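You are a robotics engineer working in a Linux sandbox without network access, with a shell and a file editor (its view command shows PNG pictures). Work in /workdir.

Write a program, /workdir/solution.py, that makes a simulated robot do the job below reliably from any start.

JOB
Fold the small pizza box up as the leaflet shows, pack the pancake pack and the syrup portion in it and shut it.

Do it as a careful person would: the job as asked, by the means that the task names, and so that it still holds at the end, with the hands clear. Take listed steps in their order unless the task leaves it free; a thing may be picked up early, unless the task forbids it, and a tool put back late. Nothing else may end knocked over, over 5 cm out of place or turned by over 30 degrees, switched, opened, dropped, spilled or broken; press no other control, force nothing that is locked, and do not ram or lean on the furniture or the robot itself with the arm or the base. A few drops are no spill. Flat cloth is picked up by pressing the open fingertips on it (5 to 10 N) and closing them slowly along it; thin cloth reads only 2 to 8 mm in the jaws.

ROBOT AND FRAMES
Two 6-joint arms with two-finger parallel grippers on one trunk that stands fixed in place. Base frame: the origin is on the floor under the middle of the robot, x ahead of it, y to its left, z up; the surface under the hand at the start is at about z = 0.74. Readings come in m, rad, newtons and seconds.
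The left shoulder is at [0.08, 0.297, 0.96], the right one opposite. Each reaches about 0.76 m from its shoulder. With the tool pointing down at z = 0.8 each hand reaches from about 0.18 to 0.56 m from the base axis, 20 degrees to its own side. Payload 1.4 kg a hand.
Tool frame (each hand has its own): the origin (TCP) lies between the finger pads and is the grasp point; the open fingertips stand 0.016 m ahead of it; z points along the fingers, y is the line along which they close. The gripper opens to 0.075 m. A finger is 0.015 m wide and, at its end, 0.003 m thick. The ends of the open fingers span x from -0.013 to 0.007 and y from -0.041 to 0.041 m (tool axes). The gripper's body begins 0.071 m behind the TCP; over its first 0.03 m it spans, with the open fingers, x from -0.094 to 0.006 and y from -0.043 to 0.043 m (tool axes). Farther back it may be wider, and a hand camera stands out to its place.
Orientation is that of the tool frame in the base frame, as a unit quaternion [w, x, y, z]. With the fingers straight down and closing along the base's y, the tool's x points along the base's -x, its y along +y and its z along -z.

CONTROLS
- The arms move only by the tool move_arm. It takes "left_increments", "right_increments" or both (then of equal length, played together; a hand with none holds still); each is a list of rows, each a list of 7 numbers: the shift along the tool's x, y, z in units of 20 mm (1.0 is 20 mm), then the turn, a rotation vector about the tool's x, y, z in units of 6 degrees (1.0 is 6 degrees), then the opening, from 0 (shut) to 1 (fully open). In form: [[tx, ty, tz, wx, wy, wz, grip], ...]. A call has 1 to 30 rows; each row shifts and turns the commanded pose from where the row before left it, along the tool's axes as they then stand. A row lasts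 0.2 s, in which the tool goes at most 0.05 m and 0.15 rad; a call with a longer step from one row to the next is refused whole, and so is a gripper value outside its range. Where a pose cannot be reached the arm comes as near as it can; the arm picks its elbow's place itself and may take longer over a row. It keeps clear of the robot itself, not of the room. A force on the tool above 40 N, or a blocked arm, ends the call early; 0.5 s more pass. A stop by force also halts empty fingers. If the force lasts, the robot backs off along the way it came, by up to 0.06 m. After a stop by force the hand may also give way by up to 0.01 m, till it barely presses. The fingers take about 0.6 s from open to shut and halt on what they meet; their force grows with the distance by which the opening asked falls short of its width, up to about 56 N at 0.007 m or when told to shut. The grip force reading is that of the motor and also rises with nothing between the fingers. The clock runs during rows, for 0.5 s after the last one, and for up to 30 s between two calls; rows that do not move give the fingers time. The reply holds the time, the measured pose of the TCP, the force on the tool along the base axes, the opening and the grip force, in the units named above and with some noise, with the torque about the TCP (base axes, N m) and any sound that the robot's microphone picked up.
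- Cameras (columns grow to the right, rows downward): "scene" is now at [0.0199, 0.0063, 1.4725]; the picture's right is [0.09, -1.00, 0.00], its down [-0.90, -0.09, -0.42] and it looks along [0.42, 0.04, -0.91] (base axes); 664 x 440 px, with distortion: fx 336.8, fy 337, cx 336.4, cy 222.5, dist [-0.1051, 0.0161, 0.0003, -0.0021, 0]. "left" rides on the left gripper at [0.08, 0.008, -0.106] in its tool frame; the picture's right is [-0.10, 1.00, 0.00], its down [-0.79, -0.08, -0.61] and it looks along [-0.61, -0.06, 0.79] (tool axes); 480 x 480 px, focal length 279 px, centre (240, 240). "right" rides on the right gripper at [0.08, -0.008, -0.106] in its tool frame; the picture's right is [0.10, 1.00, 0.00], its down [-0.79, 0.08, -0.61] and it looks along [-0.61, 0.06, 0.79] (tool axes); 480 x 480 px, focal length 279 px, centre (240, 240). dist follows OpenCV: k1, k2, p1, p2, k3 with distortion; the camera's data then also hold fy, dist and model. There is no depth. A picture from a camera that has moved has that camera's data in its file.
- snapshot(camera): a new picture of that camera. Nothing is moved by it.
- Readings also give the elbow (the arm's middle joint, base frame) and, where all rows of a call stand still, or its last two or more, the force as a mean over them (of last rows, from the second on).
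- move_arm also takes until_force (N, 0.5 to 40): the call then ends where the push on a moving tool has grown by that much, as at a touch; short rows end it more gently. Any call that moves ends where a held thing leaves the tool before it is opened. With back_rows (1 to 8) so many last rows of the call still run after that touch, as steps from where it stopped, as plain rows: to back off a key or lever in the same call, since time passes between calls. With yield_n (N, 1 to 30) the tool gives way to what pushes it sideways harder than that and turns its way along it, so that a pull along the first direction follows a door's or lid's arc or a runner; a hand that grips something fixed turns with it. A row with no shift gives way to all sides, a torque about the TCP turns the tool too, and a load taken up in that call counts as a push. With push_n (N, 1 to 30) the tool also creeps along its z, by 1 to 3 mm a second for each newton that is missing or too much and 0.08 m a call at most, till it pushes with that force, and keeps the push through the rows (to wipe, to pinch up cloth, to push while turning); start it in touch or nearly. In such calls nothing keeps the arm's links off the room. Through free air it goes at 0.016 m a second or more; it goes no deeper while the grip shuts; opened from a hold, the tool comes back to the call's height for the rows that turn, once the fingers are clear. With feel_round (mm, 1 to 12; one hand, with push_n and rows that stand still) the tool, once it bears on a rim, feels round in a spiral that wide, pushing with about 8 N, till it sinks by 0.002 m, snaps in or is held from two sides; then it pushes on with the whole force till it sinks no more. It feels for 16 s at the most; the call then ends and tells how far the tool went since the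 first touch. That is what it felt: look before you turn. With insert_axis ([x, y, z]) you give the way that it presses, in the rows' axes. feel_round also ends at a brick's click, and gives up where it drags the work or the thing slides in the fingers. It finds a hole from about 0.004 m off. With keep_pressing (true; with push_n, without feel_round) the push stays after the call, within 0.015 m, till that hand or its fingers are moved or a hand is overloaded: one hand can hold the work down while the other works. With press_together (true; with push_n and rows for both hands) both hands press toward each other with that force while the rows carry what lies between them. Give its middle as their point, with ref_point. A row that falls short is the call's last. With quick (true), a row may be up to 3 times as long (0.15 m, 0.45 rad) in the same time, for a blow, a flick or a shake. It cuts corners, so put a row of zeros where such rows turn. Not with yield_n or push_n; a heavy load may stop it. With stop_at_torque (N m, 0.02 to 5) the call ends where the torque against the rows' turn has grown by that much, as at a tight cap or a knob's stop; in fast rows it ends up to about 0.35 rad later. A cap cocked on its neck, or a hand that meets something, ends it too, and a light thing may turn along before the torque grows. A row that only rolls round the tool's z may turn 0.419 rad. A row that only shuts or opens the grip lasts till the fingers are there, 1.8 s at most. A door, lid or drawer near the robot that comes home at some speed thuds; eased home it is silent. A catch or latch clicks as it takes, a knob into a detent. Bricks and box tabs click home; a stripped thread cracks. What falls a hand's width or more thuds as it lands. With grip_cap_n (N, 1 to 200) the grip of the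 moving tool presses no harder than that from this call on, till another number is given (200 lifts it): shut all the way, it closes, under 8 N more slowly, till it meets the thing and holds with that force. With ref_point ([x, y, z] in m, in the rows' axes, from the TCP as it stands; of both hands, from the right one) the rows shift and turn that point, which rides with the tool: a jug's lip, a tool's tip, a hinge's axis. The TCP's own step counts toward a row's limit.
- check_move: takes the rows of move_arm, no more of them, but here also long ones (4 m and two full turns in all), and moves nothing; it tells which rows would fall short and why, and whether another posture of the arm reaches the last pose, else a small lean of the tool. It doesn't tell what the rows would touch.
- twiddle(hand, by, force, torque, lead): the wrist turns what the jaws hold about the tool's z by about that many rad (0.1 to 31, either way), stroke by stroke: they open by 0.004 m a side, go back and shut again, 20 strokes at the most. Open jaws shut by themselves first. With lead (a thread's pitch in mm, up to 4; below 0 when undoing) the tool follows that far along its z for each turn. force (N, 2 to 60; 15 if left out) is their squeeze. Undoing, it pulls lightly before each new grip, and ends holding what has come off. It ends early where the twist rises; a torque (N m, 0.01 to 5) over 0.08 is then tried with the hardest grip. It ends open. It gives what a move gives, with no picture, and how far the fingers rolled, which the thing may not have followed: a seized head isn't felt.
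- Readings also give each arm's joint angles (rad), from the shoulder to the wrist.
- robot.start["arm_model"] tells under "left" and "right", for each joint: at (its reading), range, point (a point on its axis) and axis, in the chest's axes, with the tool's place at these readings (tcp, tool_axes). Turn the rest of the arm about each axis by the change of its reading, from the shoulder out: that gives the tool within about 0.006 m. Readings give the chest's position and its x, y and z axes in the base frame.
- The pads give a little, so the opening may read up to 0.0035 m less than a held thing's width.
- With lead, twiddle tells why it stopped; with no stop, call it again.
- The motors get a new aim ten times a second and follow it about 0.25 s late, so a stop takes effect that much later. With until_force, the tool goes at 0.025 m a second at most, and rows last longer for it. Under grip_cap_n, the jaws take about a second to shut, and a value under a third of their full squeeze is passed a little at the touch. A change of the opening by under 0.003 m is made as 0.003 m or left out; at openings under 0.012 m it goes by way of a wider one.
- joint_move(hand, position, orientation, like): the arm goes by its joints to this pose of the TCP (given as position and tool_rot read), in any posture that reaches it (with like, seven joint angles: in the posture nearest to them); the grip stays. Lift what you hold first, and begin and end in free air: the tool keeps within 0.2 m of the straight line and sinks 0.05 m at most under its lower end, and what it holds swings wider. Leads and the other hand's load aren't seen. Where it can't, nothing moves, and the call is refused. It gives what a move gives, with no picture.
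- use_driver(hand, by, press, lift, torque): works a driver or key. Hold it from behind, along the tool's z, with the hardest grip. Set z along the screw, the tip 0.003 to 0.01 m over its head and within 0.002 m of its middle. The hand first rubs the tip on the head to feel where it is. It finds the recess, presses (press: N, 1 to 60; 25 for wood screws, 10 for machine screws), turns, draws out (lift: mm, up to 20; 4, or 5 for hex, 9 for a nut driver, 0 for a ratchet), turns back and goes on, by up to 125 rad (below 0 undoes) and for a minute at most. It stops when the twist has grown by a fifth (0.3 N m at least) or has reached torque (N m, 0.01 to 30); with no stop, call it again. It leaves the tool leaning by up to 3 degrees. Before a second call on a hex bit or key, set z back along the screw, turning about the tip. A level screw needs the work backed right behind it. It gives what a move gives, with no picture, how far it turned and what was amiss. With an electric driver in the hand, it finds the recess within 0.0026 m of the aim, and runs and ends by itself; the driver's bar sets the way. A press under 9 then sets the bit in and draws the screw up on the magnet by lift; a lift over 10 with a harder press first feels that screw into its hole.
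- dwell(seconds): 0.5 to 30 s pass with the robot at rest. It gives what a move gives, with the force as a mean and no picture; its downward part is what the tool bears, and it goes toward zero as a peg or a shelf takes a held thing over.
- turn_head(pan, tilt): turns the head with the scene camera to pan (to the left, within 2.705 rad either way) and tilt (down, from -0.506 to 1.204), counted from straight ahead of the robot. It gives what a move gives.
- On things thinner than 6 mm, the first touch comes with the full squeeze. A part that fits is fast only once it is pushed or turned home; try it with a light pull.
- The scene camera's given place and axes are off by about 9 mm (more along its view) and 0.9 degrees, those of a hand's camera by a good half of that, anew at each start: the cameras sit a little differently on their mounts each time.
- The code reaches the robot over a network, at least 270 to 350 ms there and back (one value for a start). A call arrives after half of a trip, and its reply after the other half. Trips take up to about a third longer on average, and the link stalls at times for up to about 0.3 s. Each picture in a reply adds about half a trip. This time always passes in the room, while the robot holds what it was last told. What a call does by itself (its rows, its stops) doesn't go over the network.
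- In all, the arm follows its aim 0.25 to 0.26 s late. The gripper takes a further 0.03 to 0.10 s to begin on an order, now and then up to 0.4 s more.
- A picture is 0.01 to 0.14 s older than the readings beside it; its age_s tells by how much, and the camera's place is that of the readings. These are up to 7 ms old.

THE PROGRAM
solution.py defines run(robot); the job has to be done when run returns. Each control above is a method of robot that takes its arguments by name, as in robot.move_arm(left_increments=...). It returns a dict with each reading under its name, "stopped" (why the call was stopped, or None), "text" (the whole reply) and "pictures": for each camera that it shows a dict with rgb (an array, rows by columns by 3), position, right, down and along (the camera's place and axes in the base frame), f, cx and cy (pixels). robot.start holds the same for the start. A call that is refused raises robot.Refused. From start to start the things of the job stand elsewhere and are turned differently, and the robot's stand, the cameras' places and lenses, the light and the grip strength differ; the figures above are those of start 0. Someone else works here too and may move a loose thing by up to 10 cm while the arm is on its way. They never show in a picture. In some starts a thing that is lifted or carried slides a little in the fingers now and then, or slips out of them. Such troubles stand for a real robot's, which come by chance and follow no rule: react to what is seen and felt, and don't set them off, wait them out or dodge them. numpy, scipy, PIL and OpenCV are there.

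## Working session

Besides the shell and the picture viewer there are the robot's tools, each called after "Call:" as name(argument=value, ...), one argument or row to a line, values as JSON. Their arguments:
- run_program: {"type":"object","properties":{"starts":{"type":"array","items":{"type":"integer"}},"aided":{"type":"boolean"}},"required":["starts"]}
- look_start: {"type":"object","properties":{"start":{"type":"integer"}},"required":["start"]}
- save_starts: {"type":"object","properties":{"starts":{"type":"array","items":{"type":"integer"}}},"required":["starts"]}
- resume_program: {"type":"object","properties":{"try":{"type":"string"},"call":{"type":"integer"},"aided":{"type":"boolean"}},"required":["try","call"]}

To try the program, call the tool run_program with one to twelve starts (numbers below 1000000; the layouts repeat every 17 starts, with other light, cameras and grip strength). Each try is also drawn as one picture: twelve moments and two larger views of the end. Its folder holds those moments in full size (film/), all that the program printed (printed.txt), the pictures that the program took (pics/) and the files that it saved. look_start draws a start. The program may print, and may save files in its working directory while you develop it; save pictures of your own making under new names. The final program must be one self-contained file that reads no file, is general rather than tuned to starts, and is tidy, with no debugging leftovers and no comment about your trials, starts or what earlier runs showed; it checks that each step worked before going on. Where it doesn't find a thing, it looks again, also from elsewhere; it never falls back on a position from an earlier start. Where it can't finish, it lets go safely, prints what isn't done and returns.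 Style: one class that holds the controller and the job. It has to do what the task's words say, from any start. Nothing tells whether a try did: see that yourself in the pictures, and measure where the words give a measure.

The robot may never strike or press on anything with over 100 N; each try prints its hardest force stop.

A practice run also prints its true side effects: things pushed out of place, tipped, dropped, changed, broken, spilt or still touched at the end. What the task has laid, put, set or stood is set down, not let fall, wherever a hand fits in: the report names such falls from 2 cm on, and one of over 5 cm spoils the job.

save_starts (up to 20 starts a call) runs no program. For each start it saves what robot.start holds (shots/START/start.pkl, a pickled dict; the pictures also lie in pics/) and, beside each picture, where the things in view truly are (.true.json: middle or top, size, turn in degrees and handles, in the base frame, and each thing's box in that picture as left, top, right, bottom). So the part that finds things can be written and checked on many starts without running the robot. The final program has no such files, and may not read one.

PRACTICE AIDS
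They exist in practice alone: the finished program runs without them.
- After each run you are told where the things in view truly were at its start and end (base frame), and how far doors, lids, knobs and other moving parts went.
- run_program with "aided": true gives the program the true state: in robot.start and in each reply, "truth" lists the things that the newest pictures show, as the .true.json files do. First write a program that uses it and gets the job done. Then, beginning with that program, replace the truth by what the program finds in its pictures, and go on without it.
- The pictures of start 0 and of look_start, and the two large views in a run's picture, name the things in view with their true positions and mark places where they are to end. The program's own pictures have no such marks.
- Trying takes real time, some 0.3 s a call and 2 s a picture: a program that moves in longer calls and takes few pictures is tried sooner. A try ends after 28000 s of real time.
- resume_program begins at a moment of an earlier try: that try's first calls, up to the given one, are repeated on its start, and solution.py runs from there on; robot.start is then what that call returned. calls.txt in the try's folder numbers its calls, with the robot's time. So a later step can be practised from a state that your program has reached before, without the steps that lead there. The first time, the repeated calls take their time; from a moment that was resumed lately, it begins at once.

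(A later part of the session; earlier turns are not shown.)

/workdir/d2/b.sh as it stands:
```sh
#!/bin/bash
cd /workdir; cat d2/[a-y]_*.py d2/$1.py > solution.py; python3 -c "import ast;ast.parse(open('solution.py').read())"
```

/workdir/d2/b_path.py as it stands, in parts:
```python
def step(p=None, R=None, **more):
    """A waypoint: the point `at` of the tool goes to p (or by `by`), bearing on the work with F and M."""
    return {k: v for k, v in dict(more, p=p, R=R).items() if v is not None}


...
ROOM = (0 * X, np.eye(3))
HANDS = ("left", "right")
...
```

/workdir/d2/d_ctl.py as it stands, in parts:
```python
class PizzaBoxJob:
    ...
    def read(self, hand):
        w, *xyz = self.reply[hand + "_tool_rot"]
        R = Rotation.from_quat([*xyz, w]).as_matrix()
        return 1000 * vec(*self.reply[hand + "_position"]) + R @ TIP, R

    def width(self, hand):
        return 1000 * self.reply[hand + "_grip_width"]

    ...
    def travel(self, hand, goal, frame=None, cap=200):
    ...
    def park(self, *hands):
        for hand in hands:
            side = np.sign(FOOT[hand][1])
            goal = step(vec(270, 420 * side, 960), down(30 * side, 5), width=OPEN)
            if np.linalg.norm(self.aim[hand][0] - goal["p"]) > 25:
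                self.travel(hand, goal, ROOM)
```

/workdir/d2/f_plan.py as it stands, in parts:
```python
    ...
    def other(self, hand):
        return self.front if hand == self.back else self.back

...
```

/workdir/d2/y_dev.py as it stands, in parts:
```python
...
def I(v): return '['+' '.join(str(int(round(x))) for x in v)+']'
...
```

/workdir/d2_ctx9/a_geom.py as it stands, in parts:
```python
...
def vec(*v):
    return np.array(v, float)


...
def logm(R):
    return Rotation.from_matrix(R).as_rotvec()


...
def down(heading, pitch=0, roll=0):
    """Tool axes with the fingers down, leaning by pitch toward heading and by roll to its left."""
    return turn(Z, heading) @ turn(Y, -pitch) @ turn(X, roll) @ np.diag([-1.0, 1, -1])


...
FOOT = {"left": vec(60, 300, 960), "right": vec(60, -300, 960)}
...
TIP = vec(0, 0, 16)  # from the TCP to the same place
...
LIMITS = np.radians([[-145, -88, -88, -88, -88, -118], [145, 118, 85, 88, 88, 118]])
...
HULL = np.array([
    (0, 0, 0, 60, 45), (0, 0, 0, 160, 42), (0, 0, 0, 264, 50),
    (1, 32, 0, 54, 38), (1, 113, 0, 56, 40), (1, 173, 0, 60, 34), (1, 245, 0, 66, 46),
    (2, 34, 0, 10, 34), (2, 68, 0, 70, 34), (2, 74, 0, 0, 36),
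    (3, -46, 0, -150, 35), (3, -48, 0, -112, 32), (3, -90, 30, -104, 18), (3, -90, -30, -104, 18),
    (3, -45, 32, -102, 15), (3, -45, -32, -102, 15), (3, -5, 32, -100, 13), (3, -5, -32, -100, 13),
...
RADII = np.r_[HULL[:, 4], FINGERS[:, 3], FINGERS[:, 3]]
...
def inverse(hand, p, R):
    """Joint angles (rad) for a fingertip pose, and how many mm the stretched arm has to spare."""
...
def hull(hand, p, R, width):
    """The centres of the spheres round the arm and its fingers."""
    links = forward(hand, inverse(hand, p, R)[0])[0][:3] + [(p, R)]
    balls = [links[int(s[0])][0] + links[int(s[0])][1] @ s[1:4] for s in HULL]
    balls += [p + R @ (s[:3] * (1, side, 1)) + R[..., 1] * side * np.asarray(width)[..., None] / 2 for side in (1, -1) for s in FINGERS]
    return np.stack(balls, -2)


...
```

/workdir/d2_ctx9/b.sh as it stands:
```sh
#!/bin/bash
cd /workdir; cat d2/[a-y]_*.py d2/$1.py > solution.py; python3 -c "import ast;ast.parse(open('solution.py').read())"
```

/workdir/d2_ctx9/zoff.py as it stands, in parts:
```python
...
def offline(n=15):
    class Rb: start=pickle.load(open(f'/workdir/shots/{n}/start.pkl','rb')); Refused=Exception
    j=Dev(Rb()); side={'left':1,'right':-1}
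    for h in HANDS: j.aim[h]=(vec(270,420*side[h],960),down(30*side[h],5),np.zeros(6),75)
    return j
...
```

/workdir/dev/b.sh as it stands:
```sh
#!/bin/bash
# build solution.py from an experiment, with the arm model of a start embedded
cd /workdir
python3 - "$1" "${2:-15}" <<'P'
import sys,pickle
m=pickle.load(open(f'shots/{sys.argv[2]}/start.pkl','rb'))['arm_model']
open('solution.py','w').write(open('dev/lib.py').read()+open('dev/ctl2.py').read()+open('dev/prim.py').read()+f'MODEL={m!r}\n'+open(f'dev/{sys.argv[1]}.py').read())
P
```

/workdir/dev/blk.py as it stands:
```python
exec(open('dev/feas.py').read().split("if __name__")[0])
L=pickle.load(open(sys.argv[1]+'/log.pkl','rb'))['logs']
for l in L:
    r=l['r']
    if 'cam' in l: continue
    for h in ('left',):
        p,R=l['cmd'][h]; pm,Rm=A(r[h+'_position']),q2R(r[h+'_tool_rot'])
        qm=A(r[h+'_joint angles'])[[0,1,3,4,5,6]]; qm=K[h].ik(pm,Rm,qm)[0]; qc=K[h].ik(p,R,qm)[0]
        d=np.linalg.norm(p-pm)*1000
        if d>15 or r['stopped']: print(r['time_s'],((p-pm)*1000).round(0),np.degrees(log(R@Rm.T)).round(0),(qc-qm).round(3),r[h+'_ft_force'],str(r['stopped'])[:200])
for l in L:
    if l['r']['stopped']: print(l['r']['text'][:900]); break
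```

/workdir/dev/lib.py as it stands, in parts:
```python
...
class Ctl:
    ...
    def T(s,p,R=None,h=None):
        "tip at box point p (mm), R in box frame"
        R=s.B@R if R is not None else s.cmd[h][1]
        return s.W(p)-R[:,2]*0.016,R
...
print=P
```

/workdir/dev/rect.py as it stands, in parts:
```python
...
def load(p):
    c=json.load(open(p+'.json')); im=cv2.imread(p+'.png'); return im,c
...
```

```bash
cd /workdir; sed -n '/shutting the lid/,/see.437/p' runs/111_start11/out.txt | cut -c1-210 | sed 's/LS89 RS89 LF90 RF90//; s/FW.. WT.. IW..//'; echo; sed -n '/see.496/,$p' runs/111_start3/out.txt | cut -c1-230 | sed 's/RS89 LS89 RF90 LF90//; s/FW.. WT.. IW..//; s/RB90 LB90//'; echo; sed -n '/first side/,/second side/p' runs/111_start15/out.txt | cut -c1-200; sed -n '/first side/,/see.69/p' runs/111_start2/out.txt | cut -c1-250;  sed -n '/locking the front/,/see.24/p' runs/111_start3/out.txt | cut -c1-200 | sed 's/RS.. LS.. RF.. LF.. RB.. LB..//'; sed -n '/locking the front/,/see.218/p' runs/111_start11/out.txt | cut -c1-200
```

```text
  # == shutting the lid 409
hold[413] r[0 -87 52] e[0 -3 -4] F[1 1 -16] | box[386 -96] y15  LB85 RB85  BW33 LID5 LW64 RW66 FL51  
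rise[418] l[-49 8 161] e[0 -4 5] F[-1 -1 0] w75/1 | box[386 -96] y15  LB90 RB85  BW90 LID32 LW64 RW66 FL51  
near[424] r[71 5 149] e[0 3 -1] F[-1 0 0] w75/0 | box[386 -96] y15  LB90 RB90  BW90 LID33 LW64 RW66 FL51  
wings[425] l[-45 0 156] e[-3 -5 4] F[3 -1 -2] w68/2 r[57 -3 144] e[1 -8 -7] F[-4 0 2] w47/2 | box[386 -104] y16  LB90 RB90  BW90 LID38 LW76 RW109 FL51  
wings[426] l[-49 -51 128] e[-7 -14 41] F[6 -3 -7] w68/1 r[6 -2 -1] r[19 -32 126] e[-36 6 39] F[-4 -2 -6] w47/4 r[-1 -10 0] | box[396 -137] y11  LB90 RB90  BW90 LID41 LW77 RW157 
wings[427] l[-61 -19 129] e[4 -1 -6] F[-2 -2 1] w75/0 r[89 -21 119] e[3 0 -9] F[0 0 0] w75/1 | box[350 -154] y-2  LB90 RB90  BW90 LID38 LW64 RW100 FL51  
   see[430] box[350 -154] y-2  LB90 RB90  BW90 LID38 LW64 RW100 FL51 sh-0.42 ERR LID+54 LW+18 RW-6 MOVED67
travel[432] r[-98 -24 197] e[-98 54 81] F[0 0 -3] w6/54 r[-13 -26 6] | box[422 -170] y-66 t28 z0.78  LB89 RB90  BW87 LID38 LW64 RW172 FL9  stopped in row 10 (right hand): the ar
   see[437] box[406 -182] y-66 t28 z0.779  LB88 RB88  BW74 LID52 LW64 RW172 FL3 sh0.01 ERR LB-32 RB-44 BW-8 LID+36 LW+19 RW-75 FL+73 d[-2 -4] y-89.9 MOVED61
UNFINISHED shutting the lid
END robot 1266 s, real 1278 s, cpu 281 s, calls 470

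   see[496] box[467 91] y158  RB86 LB85  BW41 LID6 RW69 LW70 FL58 sh0.94 ERR RB-88
rise[497] r[-47 10 156] e[2 -2 -1] F[0 0 -1] w75/0 | box[467 91] y158  RB86 LB90  BW90 LID33 RW69 LW70 FL57  
near[503] l[70 5 155] e[-1 3 5] F[-1 0 0] w75/0 | box[467 91] y158    BW90 LID33 RW69 LW70 FL57  
wings[504] r[-43 3 155] e[-1 -1 3] F[5 0 -1] w68/2 l[54 -1 151] e[-1 -5 -1] F[-3 0 2] w47/1 | box[469 97] y157    BW90 LID37 RW112 LW88 FL57  
wings[505] r[-40 -42 94] e[3 -4 7] F[5 -1 -2] w68/2 l[56 -40 86] e[1 -3 0] F[-3 -1 0] w47/1 | box[465 100] y158    BW90 LID72 RW114 LW91 FL57  
wings[506] r[-62 -19 126] e[3 -1 -9] F[-1 -1 0] w75/0 l[85 -20 126] e[0 1 -2] F[1 1 2] w75/0 | box[462 100] y157    BW90 LID67 RW87 LW87 FL57  
   see[509] box[462 100] y157    BW90 LID67 RW87 LW87 FL57 sh0.20 ERR LID+14
press[514] l[36 -85 1] e[36 -7 -55] F[1 0 -4] r[-3 -9 0] | box[462 100] y157    BW90 LID77 RW87 LW87 FL62  
   see[517] box[453 77] y158    BW83 LID62 RW87 LW87 FL59 sh0.99 ERR  MOVED25
stop[521] r[0 98 27] e[0 3 -1] F[-1 -1 0] w75/0 | box[454 78] y158    BW83 LID62 RW87 LW87 FL58  
lip[526] l[-2 -55 124] e[-2 2 8] F[-1 1 -1] w75/0 | box[454 79] y158    BW84 LID65 RW87 LW87 FL58  
shut[527] r[1 88 29] e[1 -5 1] F[0 -3 1] w75/0 l[1 -42 60] e[1 7 1] F[1 4 -1] w60/1 | box[455 84] y158    BW89 LID84 RW88 LW87 FL112  
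shut[528] r[0 91 28] e[0 -2 0] F[0 -1 0] w75/0 l[2 -54 60] e[2 5 -1] F[1 0 -1] w75/0 | box[457 93] y158    BW89 LID89 RW88 LW87 FL91  
shut[529] r[1 134 83] e[1 1 -5] F[0 1 0] w75/0 l[0 -56 108] e[0 3 -3] F[-1 1 1] w75/0 | box[457 93] y158    BW89 LID89 RW88 LW87 FL91  
   see[532] box[457 93] y158    BW89 LID89 RW88 LW87 FL91 sh1.00 ERR RW-9 FL-10 MOVED13
   see[536] box[457 93] y158    BW89 LID89 RW88 LW88 FL91 sh0.99 ERR RW-11 FL-10
press[537] l[1 -77 50] e[1 1 -6] F[0 0 -20] | box[457 93] y158    BW89 LID91 RW88 LW88 FL87  
   see[540] box[457 93] y158    BW89 LID91 RW88 LW88 FL87 sh0.99 ERR RW-10 FL-6
END robot 1516 s, real 1416 s, cpu 302 s, calls 540

  # == folding the first side up 43
  # place -19 -> -2 cost 2 [-3 -3  0]
drag[48] r[1 31 2] e[1 1 -1] F[0 -1 -5] w60/0 | box[366 77] y-177   
slide[49] r[-4 27 3] e[-4 -3 0] F[3 3 -5] w60/0 | box[327 31] y-176   
   see[52] box[327 31] y-176  sh0.97 ERR  MOVED36
  # place -7 -> -2 cost 1 [-1 -1  0]
drag[56] r[0 31 3] e[0 1 0] F[-1 0 -6] w60/0 | box[327 31] y-176   
slide[57] r[-6 26 3] e[-6 -4 0] F[2 2 -6] w60/0 | box[316 18] y-176   
   see[60] box[316 18] y-176  sh0.88 ERR  MOVED15
  # place -4 -> 1 cost 2 [-1 -1  0]
drag[62] r[-1 31 3] e[-1 1 0] F[0 0 -7] w60/0 | box[316 18] y-176   
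slide[63] r[-7 20 4] e[-7 -10 1] F[3 2 -5] w60/0 | box[305 7] y-176   
   see[66] box[304 6] y-176  sh0.78 ERR  MOVED15
  # choose -1
  tight {'l strain': -1}
roll[72] l[-84 -61 9] e[12 1 -13] F[4 -1 -10] w21/0 r[-1 -3 -2] | box[303 6] y-176 LS13  
   see[75] box[295 3] y-174 LS13 sh0.77 
  # choose 4
  tight {'l strain': 3}
roll[78] l[-93 -63 16] e[5 -1 -4] F[2 -1 -18] w46/13 | box[295 3] y-174 LS58  
   see[81] box[289 2] y-173 LS26 sh0.75 
   see[85] box[289 2] y-173 LS26 sh0.73 
take[86] r[-100 61 31] e[-8 -1 0] F[2 -1 -4] w6/18 | box[282 0] y-173 LS54  
fold[87] r[-58 66 17] e[0 4 -5] F[0 -1 -6] w2/58 | box[284 2] y-173 LS137 LF-3 LB-3  
   see[90] box[285 3] y-172 LS72 sh0.72 
  # == folding the second side up 90
  # == folding the first side up 40
  # place -30 -> 20 cost 2 [-4  1  0]
drag[44] l[1 -30 3] e[1 0 0] F[1 -1 -5] w60/0 | box[497 111] y-168   
slide[45] l[-1 -24 4] e[-1 6 1] F[3 -2 -5] w60/0 | box[445 129] y-164   
   see[48] box[445 129] y-164  sh1.00 ERR  MOVED29
roll[53] l[89 -2 15] e[-7 -2 -7] F[-2 3 -15] w32/0 | box[447 130] y-165 RS18  
   see[56] box[447 130] y-165 RS16 sh1.00 
roll[61] l[101 -34 24] e[3 1 4] F[0 0 0] w46/4 r[0 6 0] | box[447 129] y-164 t1 z0.743 RS51  stopped in row 9 (left hand): the force on the tool passed its limit a
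  # MISHAP a hand was stopped
   see[69] box[439 119] y-168 RS61 sh0.94 ERR  MOVED14
  # == locking the front wall 196
  # place -36 -> 20 cost 1 [0 2 2]
  tight {'r joints': 4}
drag[201] r[93 10 33] e[0 0 2] F[0 1 -2] w2/52 | box[450 63] y140   
slide[202] r[91 9 32] e[-2 -1 1] F[0 4 -3] w2/52 | box[454 110] y156   
   see[206] box[454 110] y156  sh0.99 
roll[212] l[8 -139 8] e[8 17 -15] F[-4 1 -15] r[5 0 1] | box[464 109] y155   
   see[215] box[469 96] y155  sh0.99 ERR  MOVED21
roll[218] l[12 -139 8] e[12 17 -15] F[-5 1 -16] r[5 -1 1] | box[478 91] y156   
   see[221] box[487 77] y156  sh0.98 ERR  MOVED25
roll[224] l[6 -140 6] e[6 16 -17] F[-6 1 -15] r[5 1 1] | box[498 73] y155   
   see[227] box[504 57] y155  sh0.95 ERR  MOVED26
  # choose 7
roll[232] l[-1 -153 17] e[-1 3 -6] F[-1 3 -15] w45/13 | box[503 55] y155  WT6 IW47  
   see[235] box[500 52] y155  IW19 sh0.97 
  # MISHAP an edge won't rise
  # place 12 -> 20 cost 5 [-3  2  5]
drag[244] r[93 9 31] e[-1 -1 0] F[0 0 -2] w2/52 | box[499 53] y155  IW19  
slide[245] r[91 7 30] e[-2 -3 -1] F[0 0 -3] w2/52 | box[443 103] y-166  IW19  
   see[249] box[444 103] y-166  IW19 sh0.99 
  # == locking the front wall 175
roll[181] r[1 -155 18] e[1 1 -4] F[2 3 -13] w44/10 | box[440 -9] y22 LS73 RS62 LF68 RF68 LB68 RB68 WT5 IW48  
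   see[184] box[440 -8] y22 LS73 RS62 LF68 RF68 LB68 RB68 IW20 sh1.00 
hold[189] l[2 76 -1] e[2 4 -4] F[0 0 -17] | box[440 -8] y22 LS73 RS62 LF68 RF68 LB63 RB68 IW20  
   see[193] box[440 -8] y22 LS73 RS62 LF68 RF68 LB63 RB68 IW20 sh0.96 ERR LB+5
take[194] r[1 -162 24] e[1 -4 -6] F[1 0 -2] w4/8 | box[440 -7] y22 LS73 RS62 LF68 RF68 LB63 RB68 WT10 IW44  
rise[195] r[0 -73 85] e[0 -3 -1] F[-1 2 0] w2/54 | box[440 -8] y22 LS66 RS58 LF90 RF92 LB63 RB68 FW88 WT4 IW26  
   see[200] box[440 -8] y22 LS66 RS58 LF68 RF68 LB62 RB68 FW43 IW22 sh0.97 
hold[205] l[-81 53 28] e[1 3 -4] F[2 1 -9] w2/54 | box[440 -8] y22 LS89 RS58 LF86 RF68 LB62 RB68 FW39 IW22  
push[210] r[80 -74 56] e[9 -6 -10] F[-3 7 -3] w75/0 | box[442 -1] y20 LS91 RS46 LF89 RF91 LB62 RB68 FW85 WT3 IW25  
over[211] r[53 -100 17] e[-8 -46 -18] F[-4 1 0] w44/0 r[9 -1 -4] | box[452 10] y22 LS92 RS62 LF89 RF82 LB62 RB68 FW76 WT2 IW24  
over[212] r[49 -108 24] e[10 -24 -6] F[-3 6 -3] w40/0 r[4 2 -2] | box[451 9] y22 LS92 RS60 LF90 RF94 LB62 RB68 FW90 WT3 IW22  
take[213] r[45 -88 21] e[6 -6 9] F[-5 1 -14] | box[451 9] y22 LS92 RS60 LF90 RF92 LB62 RB68 FW89 IW20  
  # MISHAP the card is not in the jaws
   see[218] box[433 73] y21 LS72 RS59 LF76 RF69 LB62 RB68 FW56 IW23 sh0.94 ERR  MOVED81
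```

```bash
cd /workdir; cat d2/zoff.py; cat tmp/v2.py; cat d2/c_vision.py | sed -n 1,200p
```

```text
# offline job object
import glob,pickle
src=''.join(open(f).read() for f in sorted(glob.glob('/workdir/d2/[a-y]_*.py')))
exec(compile(src,'src','exec'),globals())
def out(*a): pass
def offline(n=15):
    class Rb: start=pickle.load(open(f'/workdir/shots/{n}/start.pkl','rb')); Refused=Exception
    j=Dev(Rb()); side={'left':1,'right':-1}
    for h in HANDS: j.aim[h]=(vec(270,420*side[h],960),down(30*side[h],5),np.zeros(6),75)
    return j
def replay(l,j=None):
    "the job as it stood at a logged look, and that view"
    keep=j is not None
    j=j or offline(15)
    if not keep: 
        m=pickle.loads(pickle.dumps(l['memo']))
        if 'tr' not in m: m['tr']=m.pop('things'); m['angle'].pop('floor')
        vars(j).update(m)
    j.reply=l['r']
    class Rb:
        def snapshot(_,camera): return dict(pictures={camera:l['pic']})
    j.robot=Rb(); return j,PizzaBoxJob.look(j,l['cam'])
import sys
exec(open('/workdir/d2/zoff.py').read())
from multiprocessing import Pool
cv2.setNumThreads(1)
def sees(run):
    L=pickle.load(open('/workdir/runs/%s/log.pkl'%run,'rb'))
    for i,l in enumerate(L[:-3]):
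        if l.get('cam')=='scene' and 'guess' in l['memo']:
            k=i+1
            while L[k].get('cam') in HANDS and k<i+3: k+=1
            yield L[i:k]
def test(ls):
    j,v=replay(ls[0]); views=[v]+[replay(l,j)[1] for l in ls[1:]]
    t=offline(15); vars(t).update(ls[-1]['memo']); box=t.mapped(*t.truebox()); A=t.trueangles()
    if 'packed' not in ls[0]['memo']:
        j.packed={n:(BERTHS[n][0],turn(Z,90)) for n in SIZES if n not in j.things}; j.things={n:t.truething(n) for n in j.things}
    fr=set().union(*[l['memo']['fresh'] for l in ls])
    if t.front!='left': fr={ {'R':'L','L':'R'}[k[0]]+k[1] if k in('RS','LS','RF','LF','RB','LB','RW','LW') else k for k in fr}
    g=[k for k in j.guess if k!='WT']; t0=time.process_time(); sh=j.perceive(views,g)
    d=(j.box[0]-box[0])@box[1]; Q=box[1].T@j.box[1]; dy=np.degrees(np.arctan2(Q[1,0],Q[0,0]))
    e={k:j.angle[k]-A[k] for k in A if k in fr}
    if 'IW' in e: e['IW']+=j.angle['WT']-A['WT']
    e.pop('WT',0)
    return j,views,dict(n=ls[0]['n'],d=d[:2],dy=dy,sh=sh,e=e,A=A,g=g,t=time.process_time()-t0,bf='small pizza box' in fr,tilt=t.tr['small pizza box']['tilt'])
def one(run):
    run,*rng=run.split(':'); o=''
    R=[test(ls)[2] for ls in sees(run) if not rng or int(rng[0])<=ls[0]['n']<=int(rng[-1])]
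    ok=[r for r in R if r['bf']]
    o+='%s %d pos med %.1f quality p10 %.2f med %.2f t %.1f max %.1f\n'%(run,len(R),np.median([np.linalg.norm(r['d']) for r in ok]),np.percentile([r['sh'] for r in R],10),np.median([r['sh'] for r in R]),np.mean([r['t'] for r in R]),max(r['t'] for r in R))
    for r in R:
        bad={k:'%d(%d)'%(v+r['A'][k],r['A'][k]) for k,v in r['e'].items() if abs(v)>8}
        if bad or r['sh']<.7 or r['bf'] and(np.abs(r['d']).max()>4 or abs(r['dy'])>1.5): o+=' '.join(map(str,['  ',r['n'],I(r['d']),'%.1f q%.2f t%d'%(r['dy'],r['sh'],r['tilt']),','.join(r['g']),*['%s=%s'%kv for kv in bad.items()]]))+'\n'
    return o
if __name__=='__main__':
    with Pool(2) as P: print(''.join(P.map(one,sys.argv[1:],1)))


# ---- Pictures. A view is a picture's lens and colour maps with the camera's true place p and axes R.
def given_pose(picture):
    u, _, v = np.linalg.svd(np.c_[picture["right"], picture["down"], picture["along"]])
    return 1000 * vec(*picture["position"]), u @ v


def project(view, points):
    """Pixels of points in the room; far outside the picture for those that the camera can't see."""
    x, y, z = np.moveaxis((points - view["p"]) @ view["R"], -1, 0)
    x, y = x / np.maximum(z, 15), y / np.maximum(z, 15)
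    k1, k2, p1, p2, k3 = view.get("dist", [0] * 5)
    r = np.minimum(x * x + y * y, 2.5)
    d = 1 + r * (k1 + r * (k2 + r * k3))
    u = view["f"] * (x * d + 2 * p1 * x * y + p2 * (r + 2 * x * x)) + view["cx"] - 0.5
    v = view.get("fy", view["f"]) * (y * d + p1 * (r + 2 * y * y) + 2 * p2 * x * y) + view["cy"] - 0.5
    return np.where((z > 15)[..., None], np.stack([u, v], -1), -1e4)


def pick(image, pixels, outside=np.nan):
    flat = np.float32(pixels).reshape(-1, pixels.shape[-2], 2)
    values = [cv2.remap(np.float32(image), part, None, cv2.INTER_LINEAR, borderValue=outside) for part in np.array_split(flat, 1 + len(flat) // 30000)]
    return np.concatenate(values).reshape(pixels.shape[:-1])


def paint(view, solids):
    """The pixels covered by convex solids, each given by points on it."""
    mask = np.zeros(view["rgb"].shape[:2], np.uint8)
    for points in solids:
        pixels = project(view, points)
        pixels = pixels[np.abs(pixels).max(1) < 5e3]
        if len(pixels) > 2:
            cv2.fillConvexPoly(mask, cv2.convexHull(np.int32(8 * pixels + 0.5)), 1, shift=3)
    return mask


def develop(view, hidden):
    """Adds the maps: log brightness, warmth of colour, brown (1) against grey (-1) with 0 for unknown, and contrast."""
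    rgb = cv2.GaussianBlur(np.float32(view["rgb"]), (0, 0), 0.7)
    light, tint = np.log(rgb.mean(2) + 4), (rgb[..., 0] - rgb[..., 2]) / (rgb.sum(2) + 30)
    grey = (tint < 0.1) & (light > np.percentile(light, 40)) & (hidden == 0)
    cast, level = (np.median(tint[grey]), np.median(light[grey])) if grey.any() else (0, light.mean())
    brown = np.clip((tint - cast - 0.095) / 0.04, -1, 1)
    dark = cv2.morphologyEx(np.uint8((light < level - 0.75) & (brown < 0)), cv2.MORPH_OPEN, np.ones((4, 4)))
    unknown = cv2.dilate(dark, np.ones((5, 5))) | hidden
    contrast = np.log(cv2.GaussianBlur(sum(part ** 2 for part in np.gradient(light)), (0, 0), 0.8 if view["name"] == "scene" else 1.8) + 1e-6) / 2
    contrast -= np.percentile(contrast[(brown > 0) | grey & (tint > cast)], 60)
    view.update(light=light, tint=np.where(unknown, np.nan, tint - cast), brown=np.where(unknown, 0, brown), hidden=hidden,
                contrast=np.where(cv2.dilate(unknown, np.ones((3, 3))), np.nan, contrast))
    return view


BALL = unit(np.array(list(itertools.product((-1, 0, 1), repeat=3)), float))
CUBE = np.array(list(itertools.product((-1, 1), repeat=3)), float)
FINGER = np.array([(x, y, z) for z, xs, ys in ((1, (-9, 7), (-1.5, 5)), (-85, (-60, 9), (-1.5, 32))) for x in xs for y in ys], float)
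PALM = vec(-42, 0, -104) + CUBE * (50, 50, 17)
FINGERTIP = vec(5.3, 1.6, -0.5)  # the corner that a hand's camera sees uppermost, from the jaw's face


def edging(outline, gap=6):
    """Points along an outline, in the middle of the card's thickness, and the outward direction at each."""
    corners, points = np.c_[outline, np.full(len(outline), 1.5)], []
    for a, b in zip(corners, np.roll(corners, -1, 0)):
        n = int(np.linalg.norm(b - a) / gap)
        points += [(a + (b - a) * (i + 0.5) / n, unit(np.cross(b - a, Z))) for i in range(n)]
    return np.array(points).swapaxes(0, 1)


def fences(outline):
    """Eight lines (a, b, c) round an outline, with a x + b y + c below zero inside."""
    corners = cv2.convexHull(np.float32(outline))[:, 0]
    out = unit(np.roll(corners, -1, 0) - corners)[:, ::-1] * (1, -1)
    return np.resize(np.c_[out, -(out * corners).sum(1)], (8, 3))


def lineage(name):
    return [name] + lineage(PANELS[name][0]) if PANELS[name][0] else []


CREASES = list(PANELS)[1:]
EDGES = {name: edging(panel[3]) for name, panel in PANELS.items()}
SLABS = {name: np.array([p + z * Z for p in np.r_[EDGES[name][0][::4], np.c_[panel[3], np.full(len(panel[3]), 1.5)]] for z in (-1.5, 1.5)])
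         for name, panel in PANELS.items()}
HANGS_ON = np.array([[crease in lineage(name) for crease in CREASES] for name in PANELS for _ in EDGES[name][0]])
LEAST, MOST = dict(LID=-20, FL=-20, IW=-20), dict(IW=115)  # how far creases are bent at rest, where not from -3 to 95
# Shapes that the front wall and the lid may have sprung into.
LOCKED = dict(FW=90, WT=82, IW=98, RS=89, LS=89, RF=90, LF=90)
FRONT_SHAPES = [dict(FW=42, WT=5, IW=24), dict(FW=46, WT=25, IW=45), dict(FW=50, WT=42, IW=62, RS=77, LS=77, RF=76, LF=76), LOCKED]
LID_SHAPES = [dict(BW=wall, LID=lid) for wall, lid in ((12, 8), (30, 8), (12, 35), (32, 30), (52, 30), (30, 60), (55, 55), (40, 88), (80, 30), (87, 52), (89, 86))]
FENCES = np.array([fences(panel[3]) for panel in PANELS.values()])
FLAT_EDGE, FLAT_OUT = (np.concatenate(part) for part in zip(*EDGES.values()))


def free_edges(gap):
    """Which points of the panels' edges have no card this far beside them in the flat blank."""
    return (FENCES @ ((FLAT_EDGE + gap * FLAT_OUT) * (1, 1, 0) + Z).T).max(1).min(0) > 0


CUT = free_edges(0.8)


def slabs(box, angle):
    return [t + SLABS[name] @ Q.T for name, (t, Q) in placements(angle, box).items()]


def rim(placed):
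    """The points along the panels' edges in the room, the outward directions there, and the panels' normals."""
    return [np.concatenate(part) for part in zip(*[
        (t + EDGES[name][0] @ Q.T, EDGES[name][1] @ Q.T, np.tile(Q[:, 2], (len(EDGES[name][0]), 1))) for name, (t, Q) in placed.items()])]


def unhidden(view, placed, points):
    """Which of the points no panel hides from the camera."""
    shifts, axes = map(np.array, zip(*placed.values()))
    eye, local = ((p - shifts[:, None]) @ axes - 1.5 * Z for p in (view["p"], points))
    share = eye[..., 2:] / (eye[..., 2:] - local[..., 2:] + 1e-9)
    hit = eye + share * (local - eye)
    between = (share[..., 0] > 0) & ((1 - share[..., 0]) * np.linalg.norm(local - eye, axis=-1) > 5)
    return ~(between & (((hit + Z) @ FENCES.swapaxes(1, 2)).max(-1) < 0)).any(0)


def outline_gaps(view, box, angle, span):
    """How many pixels farther out than expected the card's edges lie in the picture.

    On the outline this goes by where the brown ends, and in front of other card by the contrast of the cut edge.
    Returns the points, the outward directions in the picture, the gaps, which points should show on the outline,
    and a weight for each.
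    """
    placed = placements(angle, box)
    middle, out, normal = rim(placed)
    sight = view["p"] - middle
    points = middle - normal * np.sign((sight * out).sum(1) * (sight * normal).sum(1))[:, None]
    pixels = project(view, points)
    across = unit(project(view, points + np.cross(normal, out)) - pixels)[:, ::-1] * (1, -1)
    across *= np.sign(((project(view, points + out) - pixels) * across).sum(1))[:, None]
    covered = pick(paint(view, slabs(box, angle)), pixels[:, None] + across[:, None] * vec(2.5, 4.5)[:, None], 1).max(1) > 0.3
    offsets = np.arange(-span - 2, span + 2.01, 0.5)
    line = across[:, None] * offsets[:, None]
    tint, contrast = pick(view["tint"], pixels[:, None] + line), pick(view["contrast"], project(view, middle)[:, None] + line)
    profile = np.nan_to_num(np.where(covered[:, None], 0.03 * contrast[:, 2:-2], tint[:, :-4] - tint[:, 4:]))
    offsets = offsets[2:-2]
    peak = (profile * (1 - 0.3 * np.abs(offsets) / span)).argmax(1)
    height = profile[np.arange(len(profile)), peak]
    share = np.maximum(profile - height[:, None] * np.where(covered, 0.8, 0.5)[:, None], 0) * (np.abs(offsets - offsets[peak, None]) < 2.1)
    known = np.isfinite(tint[:, len(offsets) // 2 - 2:][:, :9]).all(1)
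    weight = known * (height > 0.03) * np.where(covered, 0.3 * (CUT & unhidden(view, placed, middle)), 1)
    return np.where(covered[:, None], middle, points), across, share @ offsets / (share.sum(1) + 1e-9), known & ~covered, weight


def evidence(views, box, angle, crease):
    """How well the views bear out the cut edges of all that hangs on a crease."""
    placed, mine = placements(angle, box), HANGS_ON[:, CREASES.index(crease)]
    points, out, _ = (part[mine] for part in rim(placed))
    score = 0
    for view in views:
        contrast = np.nan_to_num(np.clip(pick(view["contrast"], project(view, points[None]))[0] - 0.9, -0.6, 1))
        grey = np.minimum(pick(view["brown"], project(view, (points - 4 * out)[None]), 0)[0], 0)
        score += contrast @ (CUT[mine] & unhidden(view, placed, points)) + 2 * grey.sum()
    return score


def misfit(view, box, angle):
    """The brown that joins the box's picture but lies outside it, and the grey inside it, as a share of its area."""
    mask, margin = paint(view, slabs(box, angle)), np.ones((5, 5) if view["name"] == "scene" else (11, 11))
    brown = np.where(view["clutter"], 0, view["brown"])
    labels = cv2.connectedComponents(np.uint8(brown > 0.5) | mask)[1]
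    stray = np.isin(labels, labels[mask > 0]) & (cv2.dilate(mask, margin) == 0)
    return (stray.sum() + (brown[cv2.erode(mask, margin) > 0] < -0.5).sum()) / max(mask.sum(), 100 * margin.size)


def align(views, box, angle, spread, spans):
    """Fits the box's place, its crease angles and the cameras' poses to the outlines in the views.

    `spread` holds how far each may be off: under "box" and under a camera's name (mm, degrees), under a crease's
    name in degrees. Returns the box, the angles, the share of the outline that fits, and the fit's information.
    """
    sigma = [np.r_[[spread.get("box", (0, 0))[0]] * 2, np.radians([spread.get("box", (0, 0))[1]] + [spread.get(c, 0) for c in CREASES])]]
    sigma += [np.r_[[spread[v["name"]][0]] * 3, [np.radians(spread[v["name"]][1])] * 3, 0.4] for v in views]
    sigma, angle = np.concatenate(sigma) + 1e-6, dict(angle)
    moved, n = np.zeros(len(sigma)), 3 + len(CREASES)
    for span in spans:
        placed, rows, gaps, trust, seen = placements(angle, box), [], [], [], 0
        for i, view in enumerate(views):
            size = 1 if view["name"] == "scene" or len(views) == 1 else 2
            points, across, gap, visible, weight = outline_gaps(view, box, angle, span * size)
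            found = weight > 0
            points, across, local = points[found], across[found], (points[found] - view["p"]) @ view["R"]
            pull = view["f"] / local[:, 2:] * np.c_[across, -(across * local[:, :2]).sum(1) / local[:, 2]] @ view["R"].T
            J = np.zeros((len(points), len(sigma)))
            J[:, :3] = np.c_[pull[:, :2], np.cross(points - box[0], pull)[:, 2]]
            for j, crease in enumerate(CREASES):
                (t, Q), (_, point, out, _) = placed[crease], PANELS[crease]
                J[:, 3 + j] = np.cross(points - t - Q @ vec(*point, 1.5), pull) @ np.cross(Q @ out, Q[:, 2]) * HANGS_ON[found, j]
            J[:, n + 7 * i:n + 7 * i + 7] = np.c_[-pull, -np.cross(points - view["p"], pull), visible[found]]
            rows.append(J / size)
            gaps.append((gap - visible * moved[n + 7 * i + 6])[found] / size)
            trust.append(weight[found])
            seen += visible.sum()
        J, gap, trust, change, scale = np.concatenate(rows), np.concatenate(gaps), np.concatenate(trust), 0 * moved, max(0.6, span / 5)
```

```bash
cd /workdir; cat > tmp/body.py <<'E'
exec(open('/workdir/d2/zoff.py').read())
for run,ns in (('111_start15',(260,293,323,334)),('111_start2',(191,194))):
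    L=pickle.load(open('/workdir/runs/%s/log.pkl'%run,'rb'))
    for n in ns:
        l=[l for l in L if l['n']==n and 'tag' in l][0]; j=offline(15); vars(j).update(l['memo']); j.reply=l['r']
        print(run,n,[str(v)[:150] for k,v in l['r'].items() if 'out of reach' in k])
        B={}
        for h in HANDS:
            p,R=j.read(h); B[h]=hull(h,p,R,j.width(h))
        if run.endswith('15'):
            b=B['left']; p,R=j.read('left'); print(' tip',I(p),'z',I(100*R[:,2]),'x',I(100*R[:,0]),'q',I(np.degrees(inverse('left',p,R)[0])))
            d=np.hypot(np.maximum(b[:,0]-152,0),np.maximum(b[:,2]-848,0))-RADII
            for i in np.argsort(b[:,0]-RADII)[:9]:
                if i>2: print('   ',i,I(b[i]),RADII[i],'xmin %.0f'%(b[i,0]-RADII[i]),'plate %.0f'%d[i])
        else:
            n_=len(HULL); g=np.linalg.norm(B['left'][:,None]-B['right'][None],axis=-1)-RADII-RADII[:,None]
            for k in np.argsort(g.ravel())[:4]: a,b=divmod(k,len(RADII)); print('   L',a,I(B['left'][a]),'R',b,I(B['right'][b]),'gap %.0f'%g[a,b])
E
python3 tmp/body.py; grep -l "out of reach" runs/*/out.txt | tail -30 | while read f; do grep -h "out of reach" $f | sed 's/|.*\[(/ [(/' | cut -c1-170 | sed "s#^#$(dirname $f | cut -d/ -f2) #"; done | tail -22
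```

```text
111_start15 260 ["row 12 (row 12: the arm would meet the robot's body; short by 0.005 m and 0.0 rad)"]
 tip [353 49 772] z [56 -14 -82] x [-80 17 -57] q [-46 23 40 -4 18 -29]
    3 [190 166 1198] 38.0 xmin 152 plate 314
    4 [217 138 1127] 40.0 xmin 177 plate 246
    18 [209 82 829] 25.0 xmin 184 plate 32
    5 [238 117 1075] 34.0 xmin 204 plate 208
    6 [264 90 1013] 46.0 xmin 218 plate 154
    19 [242 75 866] 12.0 xmin 230 plate 79
111_start15 293 ["row 8 (row 8: the arm would meet the robot's body; short by 0.007 m and 0.035 rad)"]
 tip [391 72 804] z [68 -20 -71] x [-71 10 -70] q [-39 17 47 -17 16 -23]
    3 [184 199 1207] 38.0 xmin 146 plate 323
    4 [213 175 1135] 40.0 xmin 173 plate 254
    5 [236 156 1083] 34.0 xmin 202 plate 216
    18 [240 107 835] 25.0 xmin 215 plate 63
    6 [264 133 1021] 46.0 xmin 218 plate 160
    7 [284 117 1000] 34.0 xmin 250 plate 167
111_start15 323 ["row 10 (row 10: the arm would meet the robot's body; short by 0.005 m and 0.105 rad)"]
 tip [309 127 785] z [37 -2 -93] x [-64 -73 -24] q [-33 8 54 9 11 -78]
    3 [160 235 1219] 38.0 xmin 122 plate 333
    4 [194 212 1149] 40.0 xmin 154 plate 264
    18 [204 65 885] 25.0 xmin 179 plate 39
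    5 [220 195 1098] 34.0 xmin 186 plate 225
    6 [253 173 1037] 46.0 xmin 207 plate 169
    19 [230 101 907] 12.0 xmin 218 plate 86
111_start15 334 ["row 5 (row 5: the arm would meet the robot's body; short by 0.003 m and 0.0 rad)"]
 tip [249 87 780] z [14 -53 -83] x [45 78 -43] q [-46 2 67 -9 -16 64]
    3 [124 234 1213] 38.0 xmin 86 plate 327
    4 [145 212 1138] 40.0 xmin 105 plate 250
    5 [162 194 1083] 34.0 xmin 128 plate 201
    6 [183 172 1017] 46.0 xmin 137 plate 126
    13 [168 81 895] 18.0 xmin 150 plate 32
    7 [197 158 991] 34.0 xmin 163 plate 116
111_start2 191 ['row 6 (row 6: the arm would meet the other arm; short by 0.009 m and 0.052 rad)']
   L 2 [322 260 1058] R 8 [306 166 1043] gap 13
   L 3 [375 252 1091] R 8 [306 166 1043] gap 48
   L 1 [227 275 1020] R 8 [306 166 1043] gap 60
   L 2 [322 260 1058] R 7 [280 118 1087] gap 66
111_start2 194 ['row 2 (row 2: the arm would meet the other arm; short by 0.014 m and 0.087 rad)']
   L 2 [322 260 1058] R 8 [307 165 1055] gap 12
   L 3 [375 252 1091] R 8 [307 165 1055] gap 44
   L 1 [227 275 1020] R 8 [307 165 1055] gap 65
   L 2 [322 260 1058] R 7 [282 118 1099] gap 69
007_start15 [85] r tip[  1. 350.  34.] e[ 1. 10.  6.] F[0. 5. 1.]  [('right hand out of reach, approached as far as the arm can', 'row 1 (row 1: the arm would meet the other arm; sho
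036_start15 travel[25] r[85 111 80] e[-6 1 17] F[0 -1 -1] w36/0 r[-3 0 -4]  [('right hand out of reach, ', 'row 13 (row 13: the arm would meet the other arm; short by 0.006 m and')]
036_start15 travel[28] r[88 112 90] e[-4 2 26] F[0 -1 0] w36/0 r[-2 0 -3]  [('right hand out of reach, ', 'row 2 (row 2: the arm would meet the other arm; short by 0.01 m and 0.')]
064_start15 take[16] r[109 248 133] e[6 29 27] F[-1 0 0] w36/0  [('right hand out of reach, ', "row 1 (row 1: the arm would meet the robot's body; short by 0.01 m and")]
064_start15 fold[17] r[109 248 131] e[51 40 12] F[0 0 0] r[0 105 89]  [('right hand out of reach, ', "row 1 (row 1: the arm would meet the robot's body; short by 0.043 m an")]
065_start15 [11] r[104 233 126] e[1 16 17] F[0 0 -1] w36/0  [('right hand out of reach, ', "row 2 (row 2: the arm would meet the robot's body; short by 0.009 m an")]
065_start15 fold[12] r[104 233 124] e[46 28 3] F[-2 0 0] w2/58 r[0 102 92]  [('right hand out of reach, ', "row 1 (row 1: the arm would meet the robot's body; short by 0.024 m an")]
079_start1 travel[17] l[48 47 71] e[-44 28 -37] F[1 0 0] w75/0 r[10 -11 -24]  [('left hand out of reach, a', "row 6 (row 6: the arm would meet the robot's body; short by 0.008 m an"
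079_start1 travel[20] l[61 41 87] e[-31 22 -21] F[0 1 0] w75/0 r[7 -11 -18]  [('left hand out of reach, a', "row 3 (row 3: the arm would meet the robot's body; short by 0.003 m an")
081_start11 [78] l[105 3 0] e[1 3 -1] F[1 0 -16] w74/0  [('left hand out of reach, a', "row 11 (row 11: the arm would meet the robot's body; short by 0.004 m ")] 
089_start11 [199] r[-114 -66 17] e[23 3 -61] F[-1 0 -1]  [('right hand out of reach, ', "row 6 (row 6: the arm can't take that pose from this posture; short by")] 
093_start2 travel[183] r[90 136 67] e[-9 4 3] F[0 -2 0] w36/0 r[0 0 -3]  [('right hand out of reach, ', "row 16 (row 16: the arm would meet the robot's body; short by 0.01 m a")] 
097_start15 travel[233] l[156 -249 186] e[-137 83 -34] F[-3 -1 1] w75/0 r[5 -27 -38]  [('left hand out of reach, a', 'row 7 (row 7: joint 4 at its end (1 is at the shoulder); short b
108_start15 travel[383] l[13 -91 121] e[13 -8 41] F[0 -1 0] w40/0 r[2 -2 9]  [('left hand out of reach, a', "row 28 (row 28: the arm would meet the robot's body; short by 0.008 m ")]
108_start15 travel[386] l[1 -83 91] e[1 0 11] F[0 0 0] w40/0  [('left hand out of reach, a', "row 5 (row 5: the arm would meet the robot's body; short by 0.01 m and")] 
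108_start15 travel[389] l[0 -84 90] e[0 -1 10] F[0 1 -1] w40/0  [('left hand out of reach, a', "row 4 (row 4: the arm would meet the robot's body; short by 0.009 m an")] 
111_start15 slide[260] l[21 -75 25] e[-28 3 13] F[2 1 -8] w9/20 r[1 4 0]  [('left hand out of reach, a', "row 12 (row 12: the arm would meet the robot's body; short by 0.005 m ")] 
111_start15 slide[293] l[-22 -89 56] e[-102 5 44] F[4 2 -15] w8/15 r[4 14 -2]  [('left hand out of reach, a', "row 8 (row 8: the arm would meet the robot's body; short by 0.007 m an"
111_start15 over[323] l[49 -74 42] e[10 10 12] F[-3 -1 -14] w70/1 r[22 -6 56]  [('left hand out of reach, a', "row 10 (row 10: the arm would meet the robot's body; short by 0.005 m "
111_start15 drag[334] l[91 -40 35] e[0 0 4] F[0 0 -1] w36/0  [('left hand out of reach, a', "row 5 (row 5: the arm would meet the robot's body; short by 0.003 m an")] 
111_start2 travel[191] r[76 94 151] e[174 -27 85] F[0 -3 0] w36/0 r[7 29 68]  [('right hand out of reach, ', 'row 6 (row 6: the arm would meet the other arm; short by 0.009 m and 0'
111_start2 travel[194] r[75 96 164] e[172 -26 97] F[0 1 0] w36/0 r[7 29 68]  [('right hand out of reach, ', 'row 2 (row 2: the arm would meet the other arm; short by 0.014 m and 0')
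```

```bash
cd /workdir; ls runs/111_start15/ runs/111_start15/film | head -30; cat d2/blk.py | head -20; grep -l check_move d2/* tmp/*.py runs/*/solution.py 2>/dev/null | tail -5
```

```text
runs/111_start15/:
calls.txt
film
film.png
log.pkl
out.txt
pics
printed.txt
solution.py

runs/111_start15/film:
00_0s.png
01_97s.png
02_204s.png
03_324s.png
04_432s.png
05_507s.png
06_599s.png
07_705s.png
08_756s.png
09_806s.png
10_877s.png
11_937s.png
import pickle,sys
src=open('solution.py').read().split('def experiment')[0]; exec(src)
class R0: start=pickle.load(open('shots/15/start.pkl','rb')); Refused=Exception
j=Dev(R0); j.cal15()
def ff(h,rows):
    p,R,w,_=map(np.array,zip(*rows)); q=j.joints(h,p,R)[0]; (*_,(tip,_)),pts,ax=forward(h,q)
    tq=apply(np.cross(ax,tip[:,None]-pts),w[:,:3])+apply(ax,w[:,3:]); dq=tq/STIFFNESS
    p0,R0=forward(h,q)[0][3]; p1,R1=forward(h,q+dq)[0][3]
    return np.linalg.norm(p1-R1@TIP-p0+R0@TIP,axis=1),np.degrees(np.linalg.norm(logm(R1@R0.transpose(0,2,1)),axis=1)),dq
np.set_printoptions(precision=2)
for box,sg,y,lean,a,e in (((356,82,162),1,0,28,0,36),((356,82,162),1,0,28,9,54),((353,85,163),-1,40,28,0,36),((350,86,162),-1,40,28,13,62)):
    j.box=(vec(*box[:2],740),turn(Z,box[2])); pl,roll,_=j.prise('right',vec(sg*81.5,y,0),X*sg,51,down(-90,lean),a,e)
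    r0=sample(j.aim['right'],pl,j.box); rows=sample(r0[-1],roll,j.box); d,an,dq=ff('right',rows); print(len(rows),I(d),I(an),dq[-1])
runs/002_start15/solution.py
runs/019_start15/solution.py
runs/080_start1/solution.py
```

View /workdir/runs/111_start15/film.png

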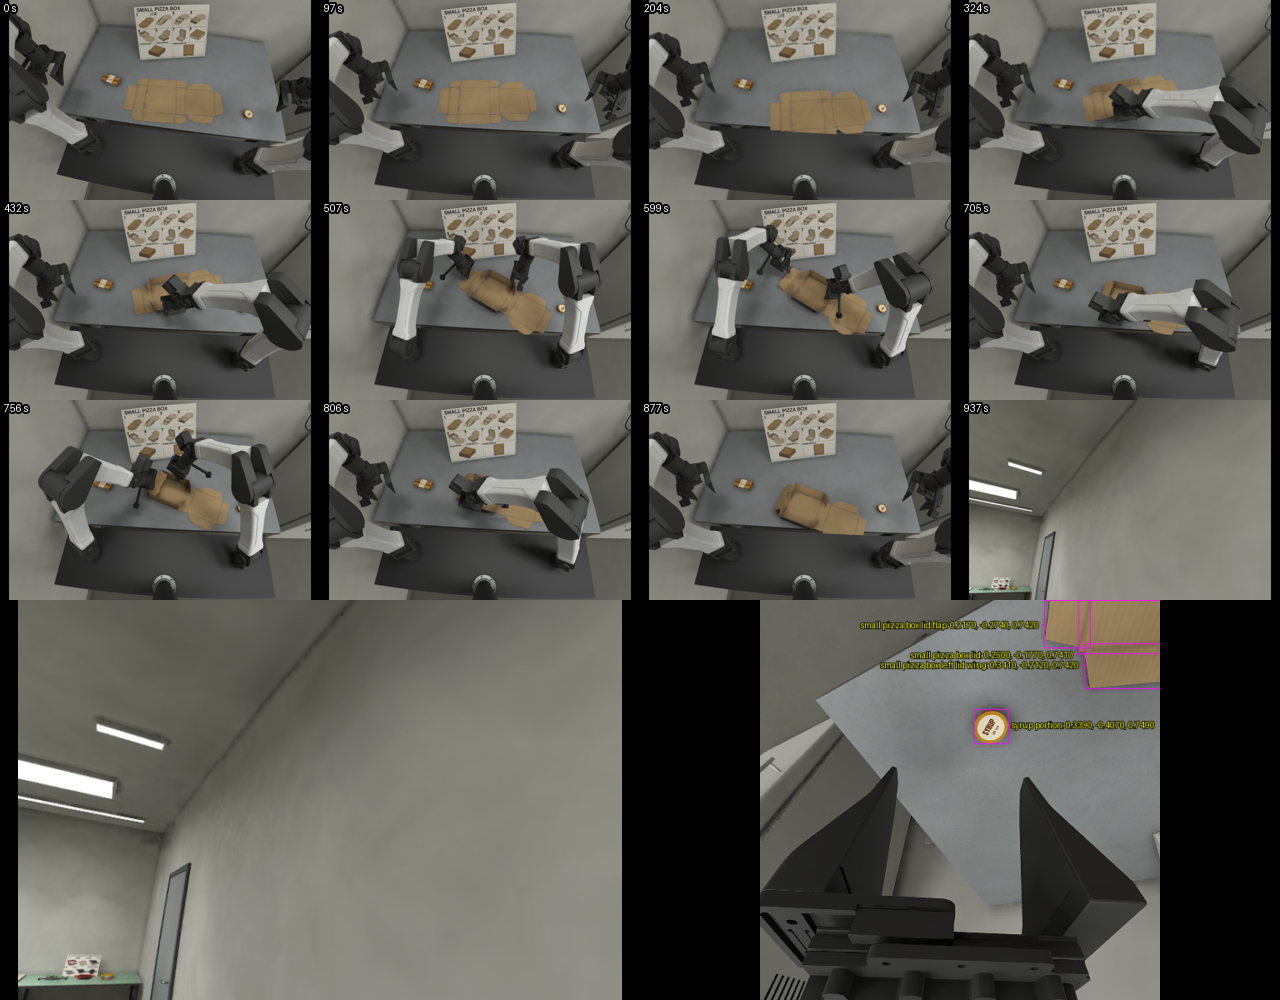

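```bash
cd /workdir; sed -n '/^def experiment/,$p' runs/080_start1/solution.py | head -30; head -c 1500 runs/080_start1/out.txt
```

```text
def experiment(j):
    j.travel(ROOM,left=step(vec(330,100,900),down(-35,10))); j.park('right'); rng=np.random.default_rng(1); D=[]
    p0,R0=j.command['left']
    while len(D)<260:
        p=vec(rng.uniform(180,330),rng.uniform(-200,300),rng.uniform(745,950)); v=p-FOOT['left']
        R=down(np.degrees(np.arctan2(v[1],v[0]))+rng.uniform(-90,90),rng.uniform(-20,45),rng.uniform(-40,40))
        m=j.margin({'left':[(p,R)]},True); q=inverse('left',p,R)[0]; b=hull('left',q); g=(np.hypot(b[:,0],b[:,1])-HULL[:,4]).min()
        if min(m['left','reach'],m['left','joints'],m['arms']-40)<12 or m['left','plate']<-10 or (m['left','plate']>50 and g>110): continue
        row=np.r_[R0.T@(p-R@TIP-p0+R0@TIP)/20,np.degrees(logm(R0.T@R))/6,1]
        r=j.robot.check_move(left_increments=[row.tolist()]); D.append((p,R,r['text']))
    pickle.dump(D,open('probe.pkl','wb'))
END robot 6 s, real 49 s, cpu 4 s, calls 262
```

```bash
cd /workdir; python3 - <<'E'
import pickle,collections
D=pickle.load(open('runs/080_start1/probe.pkl','rb'))
import re
c=collections.Counter(re.sub(r'[\d.]+','#',t)[:260] for p,R,t in D)
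for k,v in c.most_common(5): print(v,repr(k))
E
cat > d2/e2.py <<'E'
def experiment(j):
    rng=np.random.default_rng(2); D=[]; j.park('right')
    def probe(hand,p,R,width=75):
        p0,R0=j.command[hand]
        row=np.r_[R0.T@(p-R@TIP-p0+R0@TIP)/20,np.degrees(logm(R0.T@R))/6,width/75]
        return j.robot.check_move(**{hand+'_increments':[row.tolist()]})['text']
    def rand(hand,lo,hi,n=400):
        p=rng.uniform(lo,hi,(n,3)); v=p-FOOT[hand]
        R=np.array([down(np.degrees(np.arctan2(a[1],a[0]))+rng.uniform(-110,110),rng.uniform(-25,50),rng.uniform(-45,45)) for a in v])
        q,spare=inverse(hand,p,R); ok=(spare>10)&(np.minimum(q-LIMITS[0],LIMITS[1]-q).min(1)>.1)
        return p[ok],R[ok],hull(hand,p[ok],R[ok],np.full(ok.sum(),75.))
    j.flaws={h:np.zeros(12) for h in HANDS}
    j.travel('left',step(vec(330,120,880),down(-35,10)),ROOM)
    while len(D)<700:
        p,R,b=rand('left',(200,-180,743),(380,330,900))
        d=(np.hypot(np.maximum(b[...,0]-152,0),np.maximum(b[...,2]-848,0))-RADII)[:,3:].min(1)
        far=(np.linalg.norm(b[:,:,None]-hull('right',*j.command['right'],75.)[None,None],axis=-1).min((1,2))>130)
        for i in np.flatnonzero((d>5)&(d<55)&far): D.append(('body',p[i],R[i],j.command['right'],probe('left',p[i],R[i])))
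    for k in range(14):
        while True:
            p,R,b=rand('right',(330,-120,800),(520,160,900),5)
            if len(p) and (b[0,:,2]-RADII).min()>770 and (b[0,3:,0]-RADII[3:]).min()>200 and b[0,:,0].max()<560: break
        j.park('left'); j.travel('right',step(p[0],R[0]),ROOM); other=hull('right',*j.command['right'],75.); n=len(D)
        t=j.command['right'][0]; 
        while len(D)<n+55:
            p,R,b=rand('left',(280,-100,760),(540,300,900))
            g=(np.linalg.norm(b[:,:,None]-other[None,None],axis=-1)-RADII-RADII[:,None]).min((1,2))
            d=(np.hypot(np.maximum(b[...,0]-152,0),np.maximum(b[...,2]-848,0))-RADII)[:,3:].min(1)
            for i in np.flatnonzero((g>-3)&(g<40)&(d>50))[:15]: D.append(('arm',p[i],R[i],j.command['right'],probe('left',p[i],R[i])))
    pickle.dump(D,open('probe.pkl','wb'))
E
d2/b.sh e2
```

```text
195 'every row is in reach'
33 "left hand would fall short: row # (row #: the arm would meet the robot's body; short by # m and # rad; no clear posture reaches the last pose from here)"
11 "left hand would fall short: row # (row #: the arm would meet the robot's body; short by # m and # rad; no clear posture reaches the last pose from here; it does with the tool turned by [-#, #, -#] rad about the base axes)"
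8 "left hand would fall short: row # (row #: the arm would meet the robot's body; short by # m and # rad; no clear posture reaches the last pose from here; it does with the tool turned by [#, #, -#] rad about the base axes)"
7 "left hand would fall short: row # (row #: the arm would meet the robot's body; short by # m and # rad; no clear posture reaches the last pose from here; it does with the tool turned by [-#, #, #] rad about the base axes)"
```

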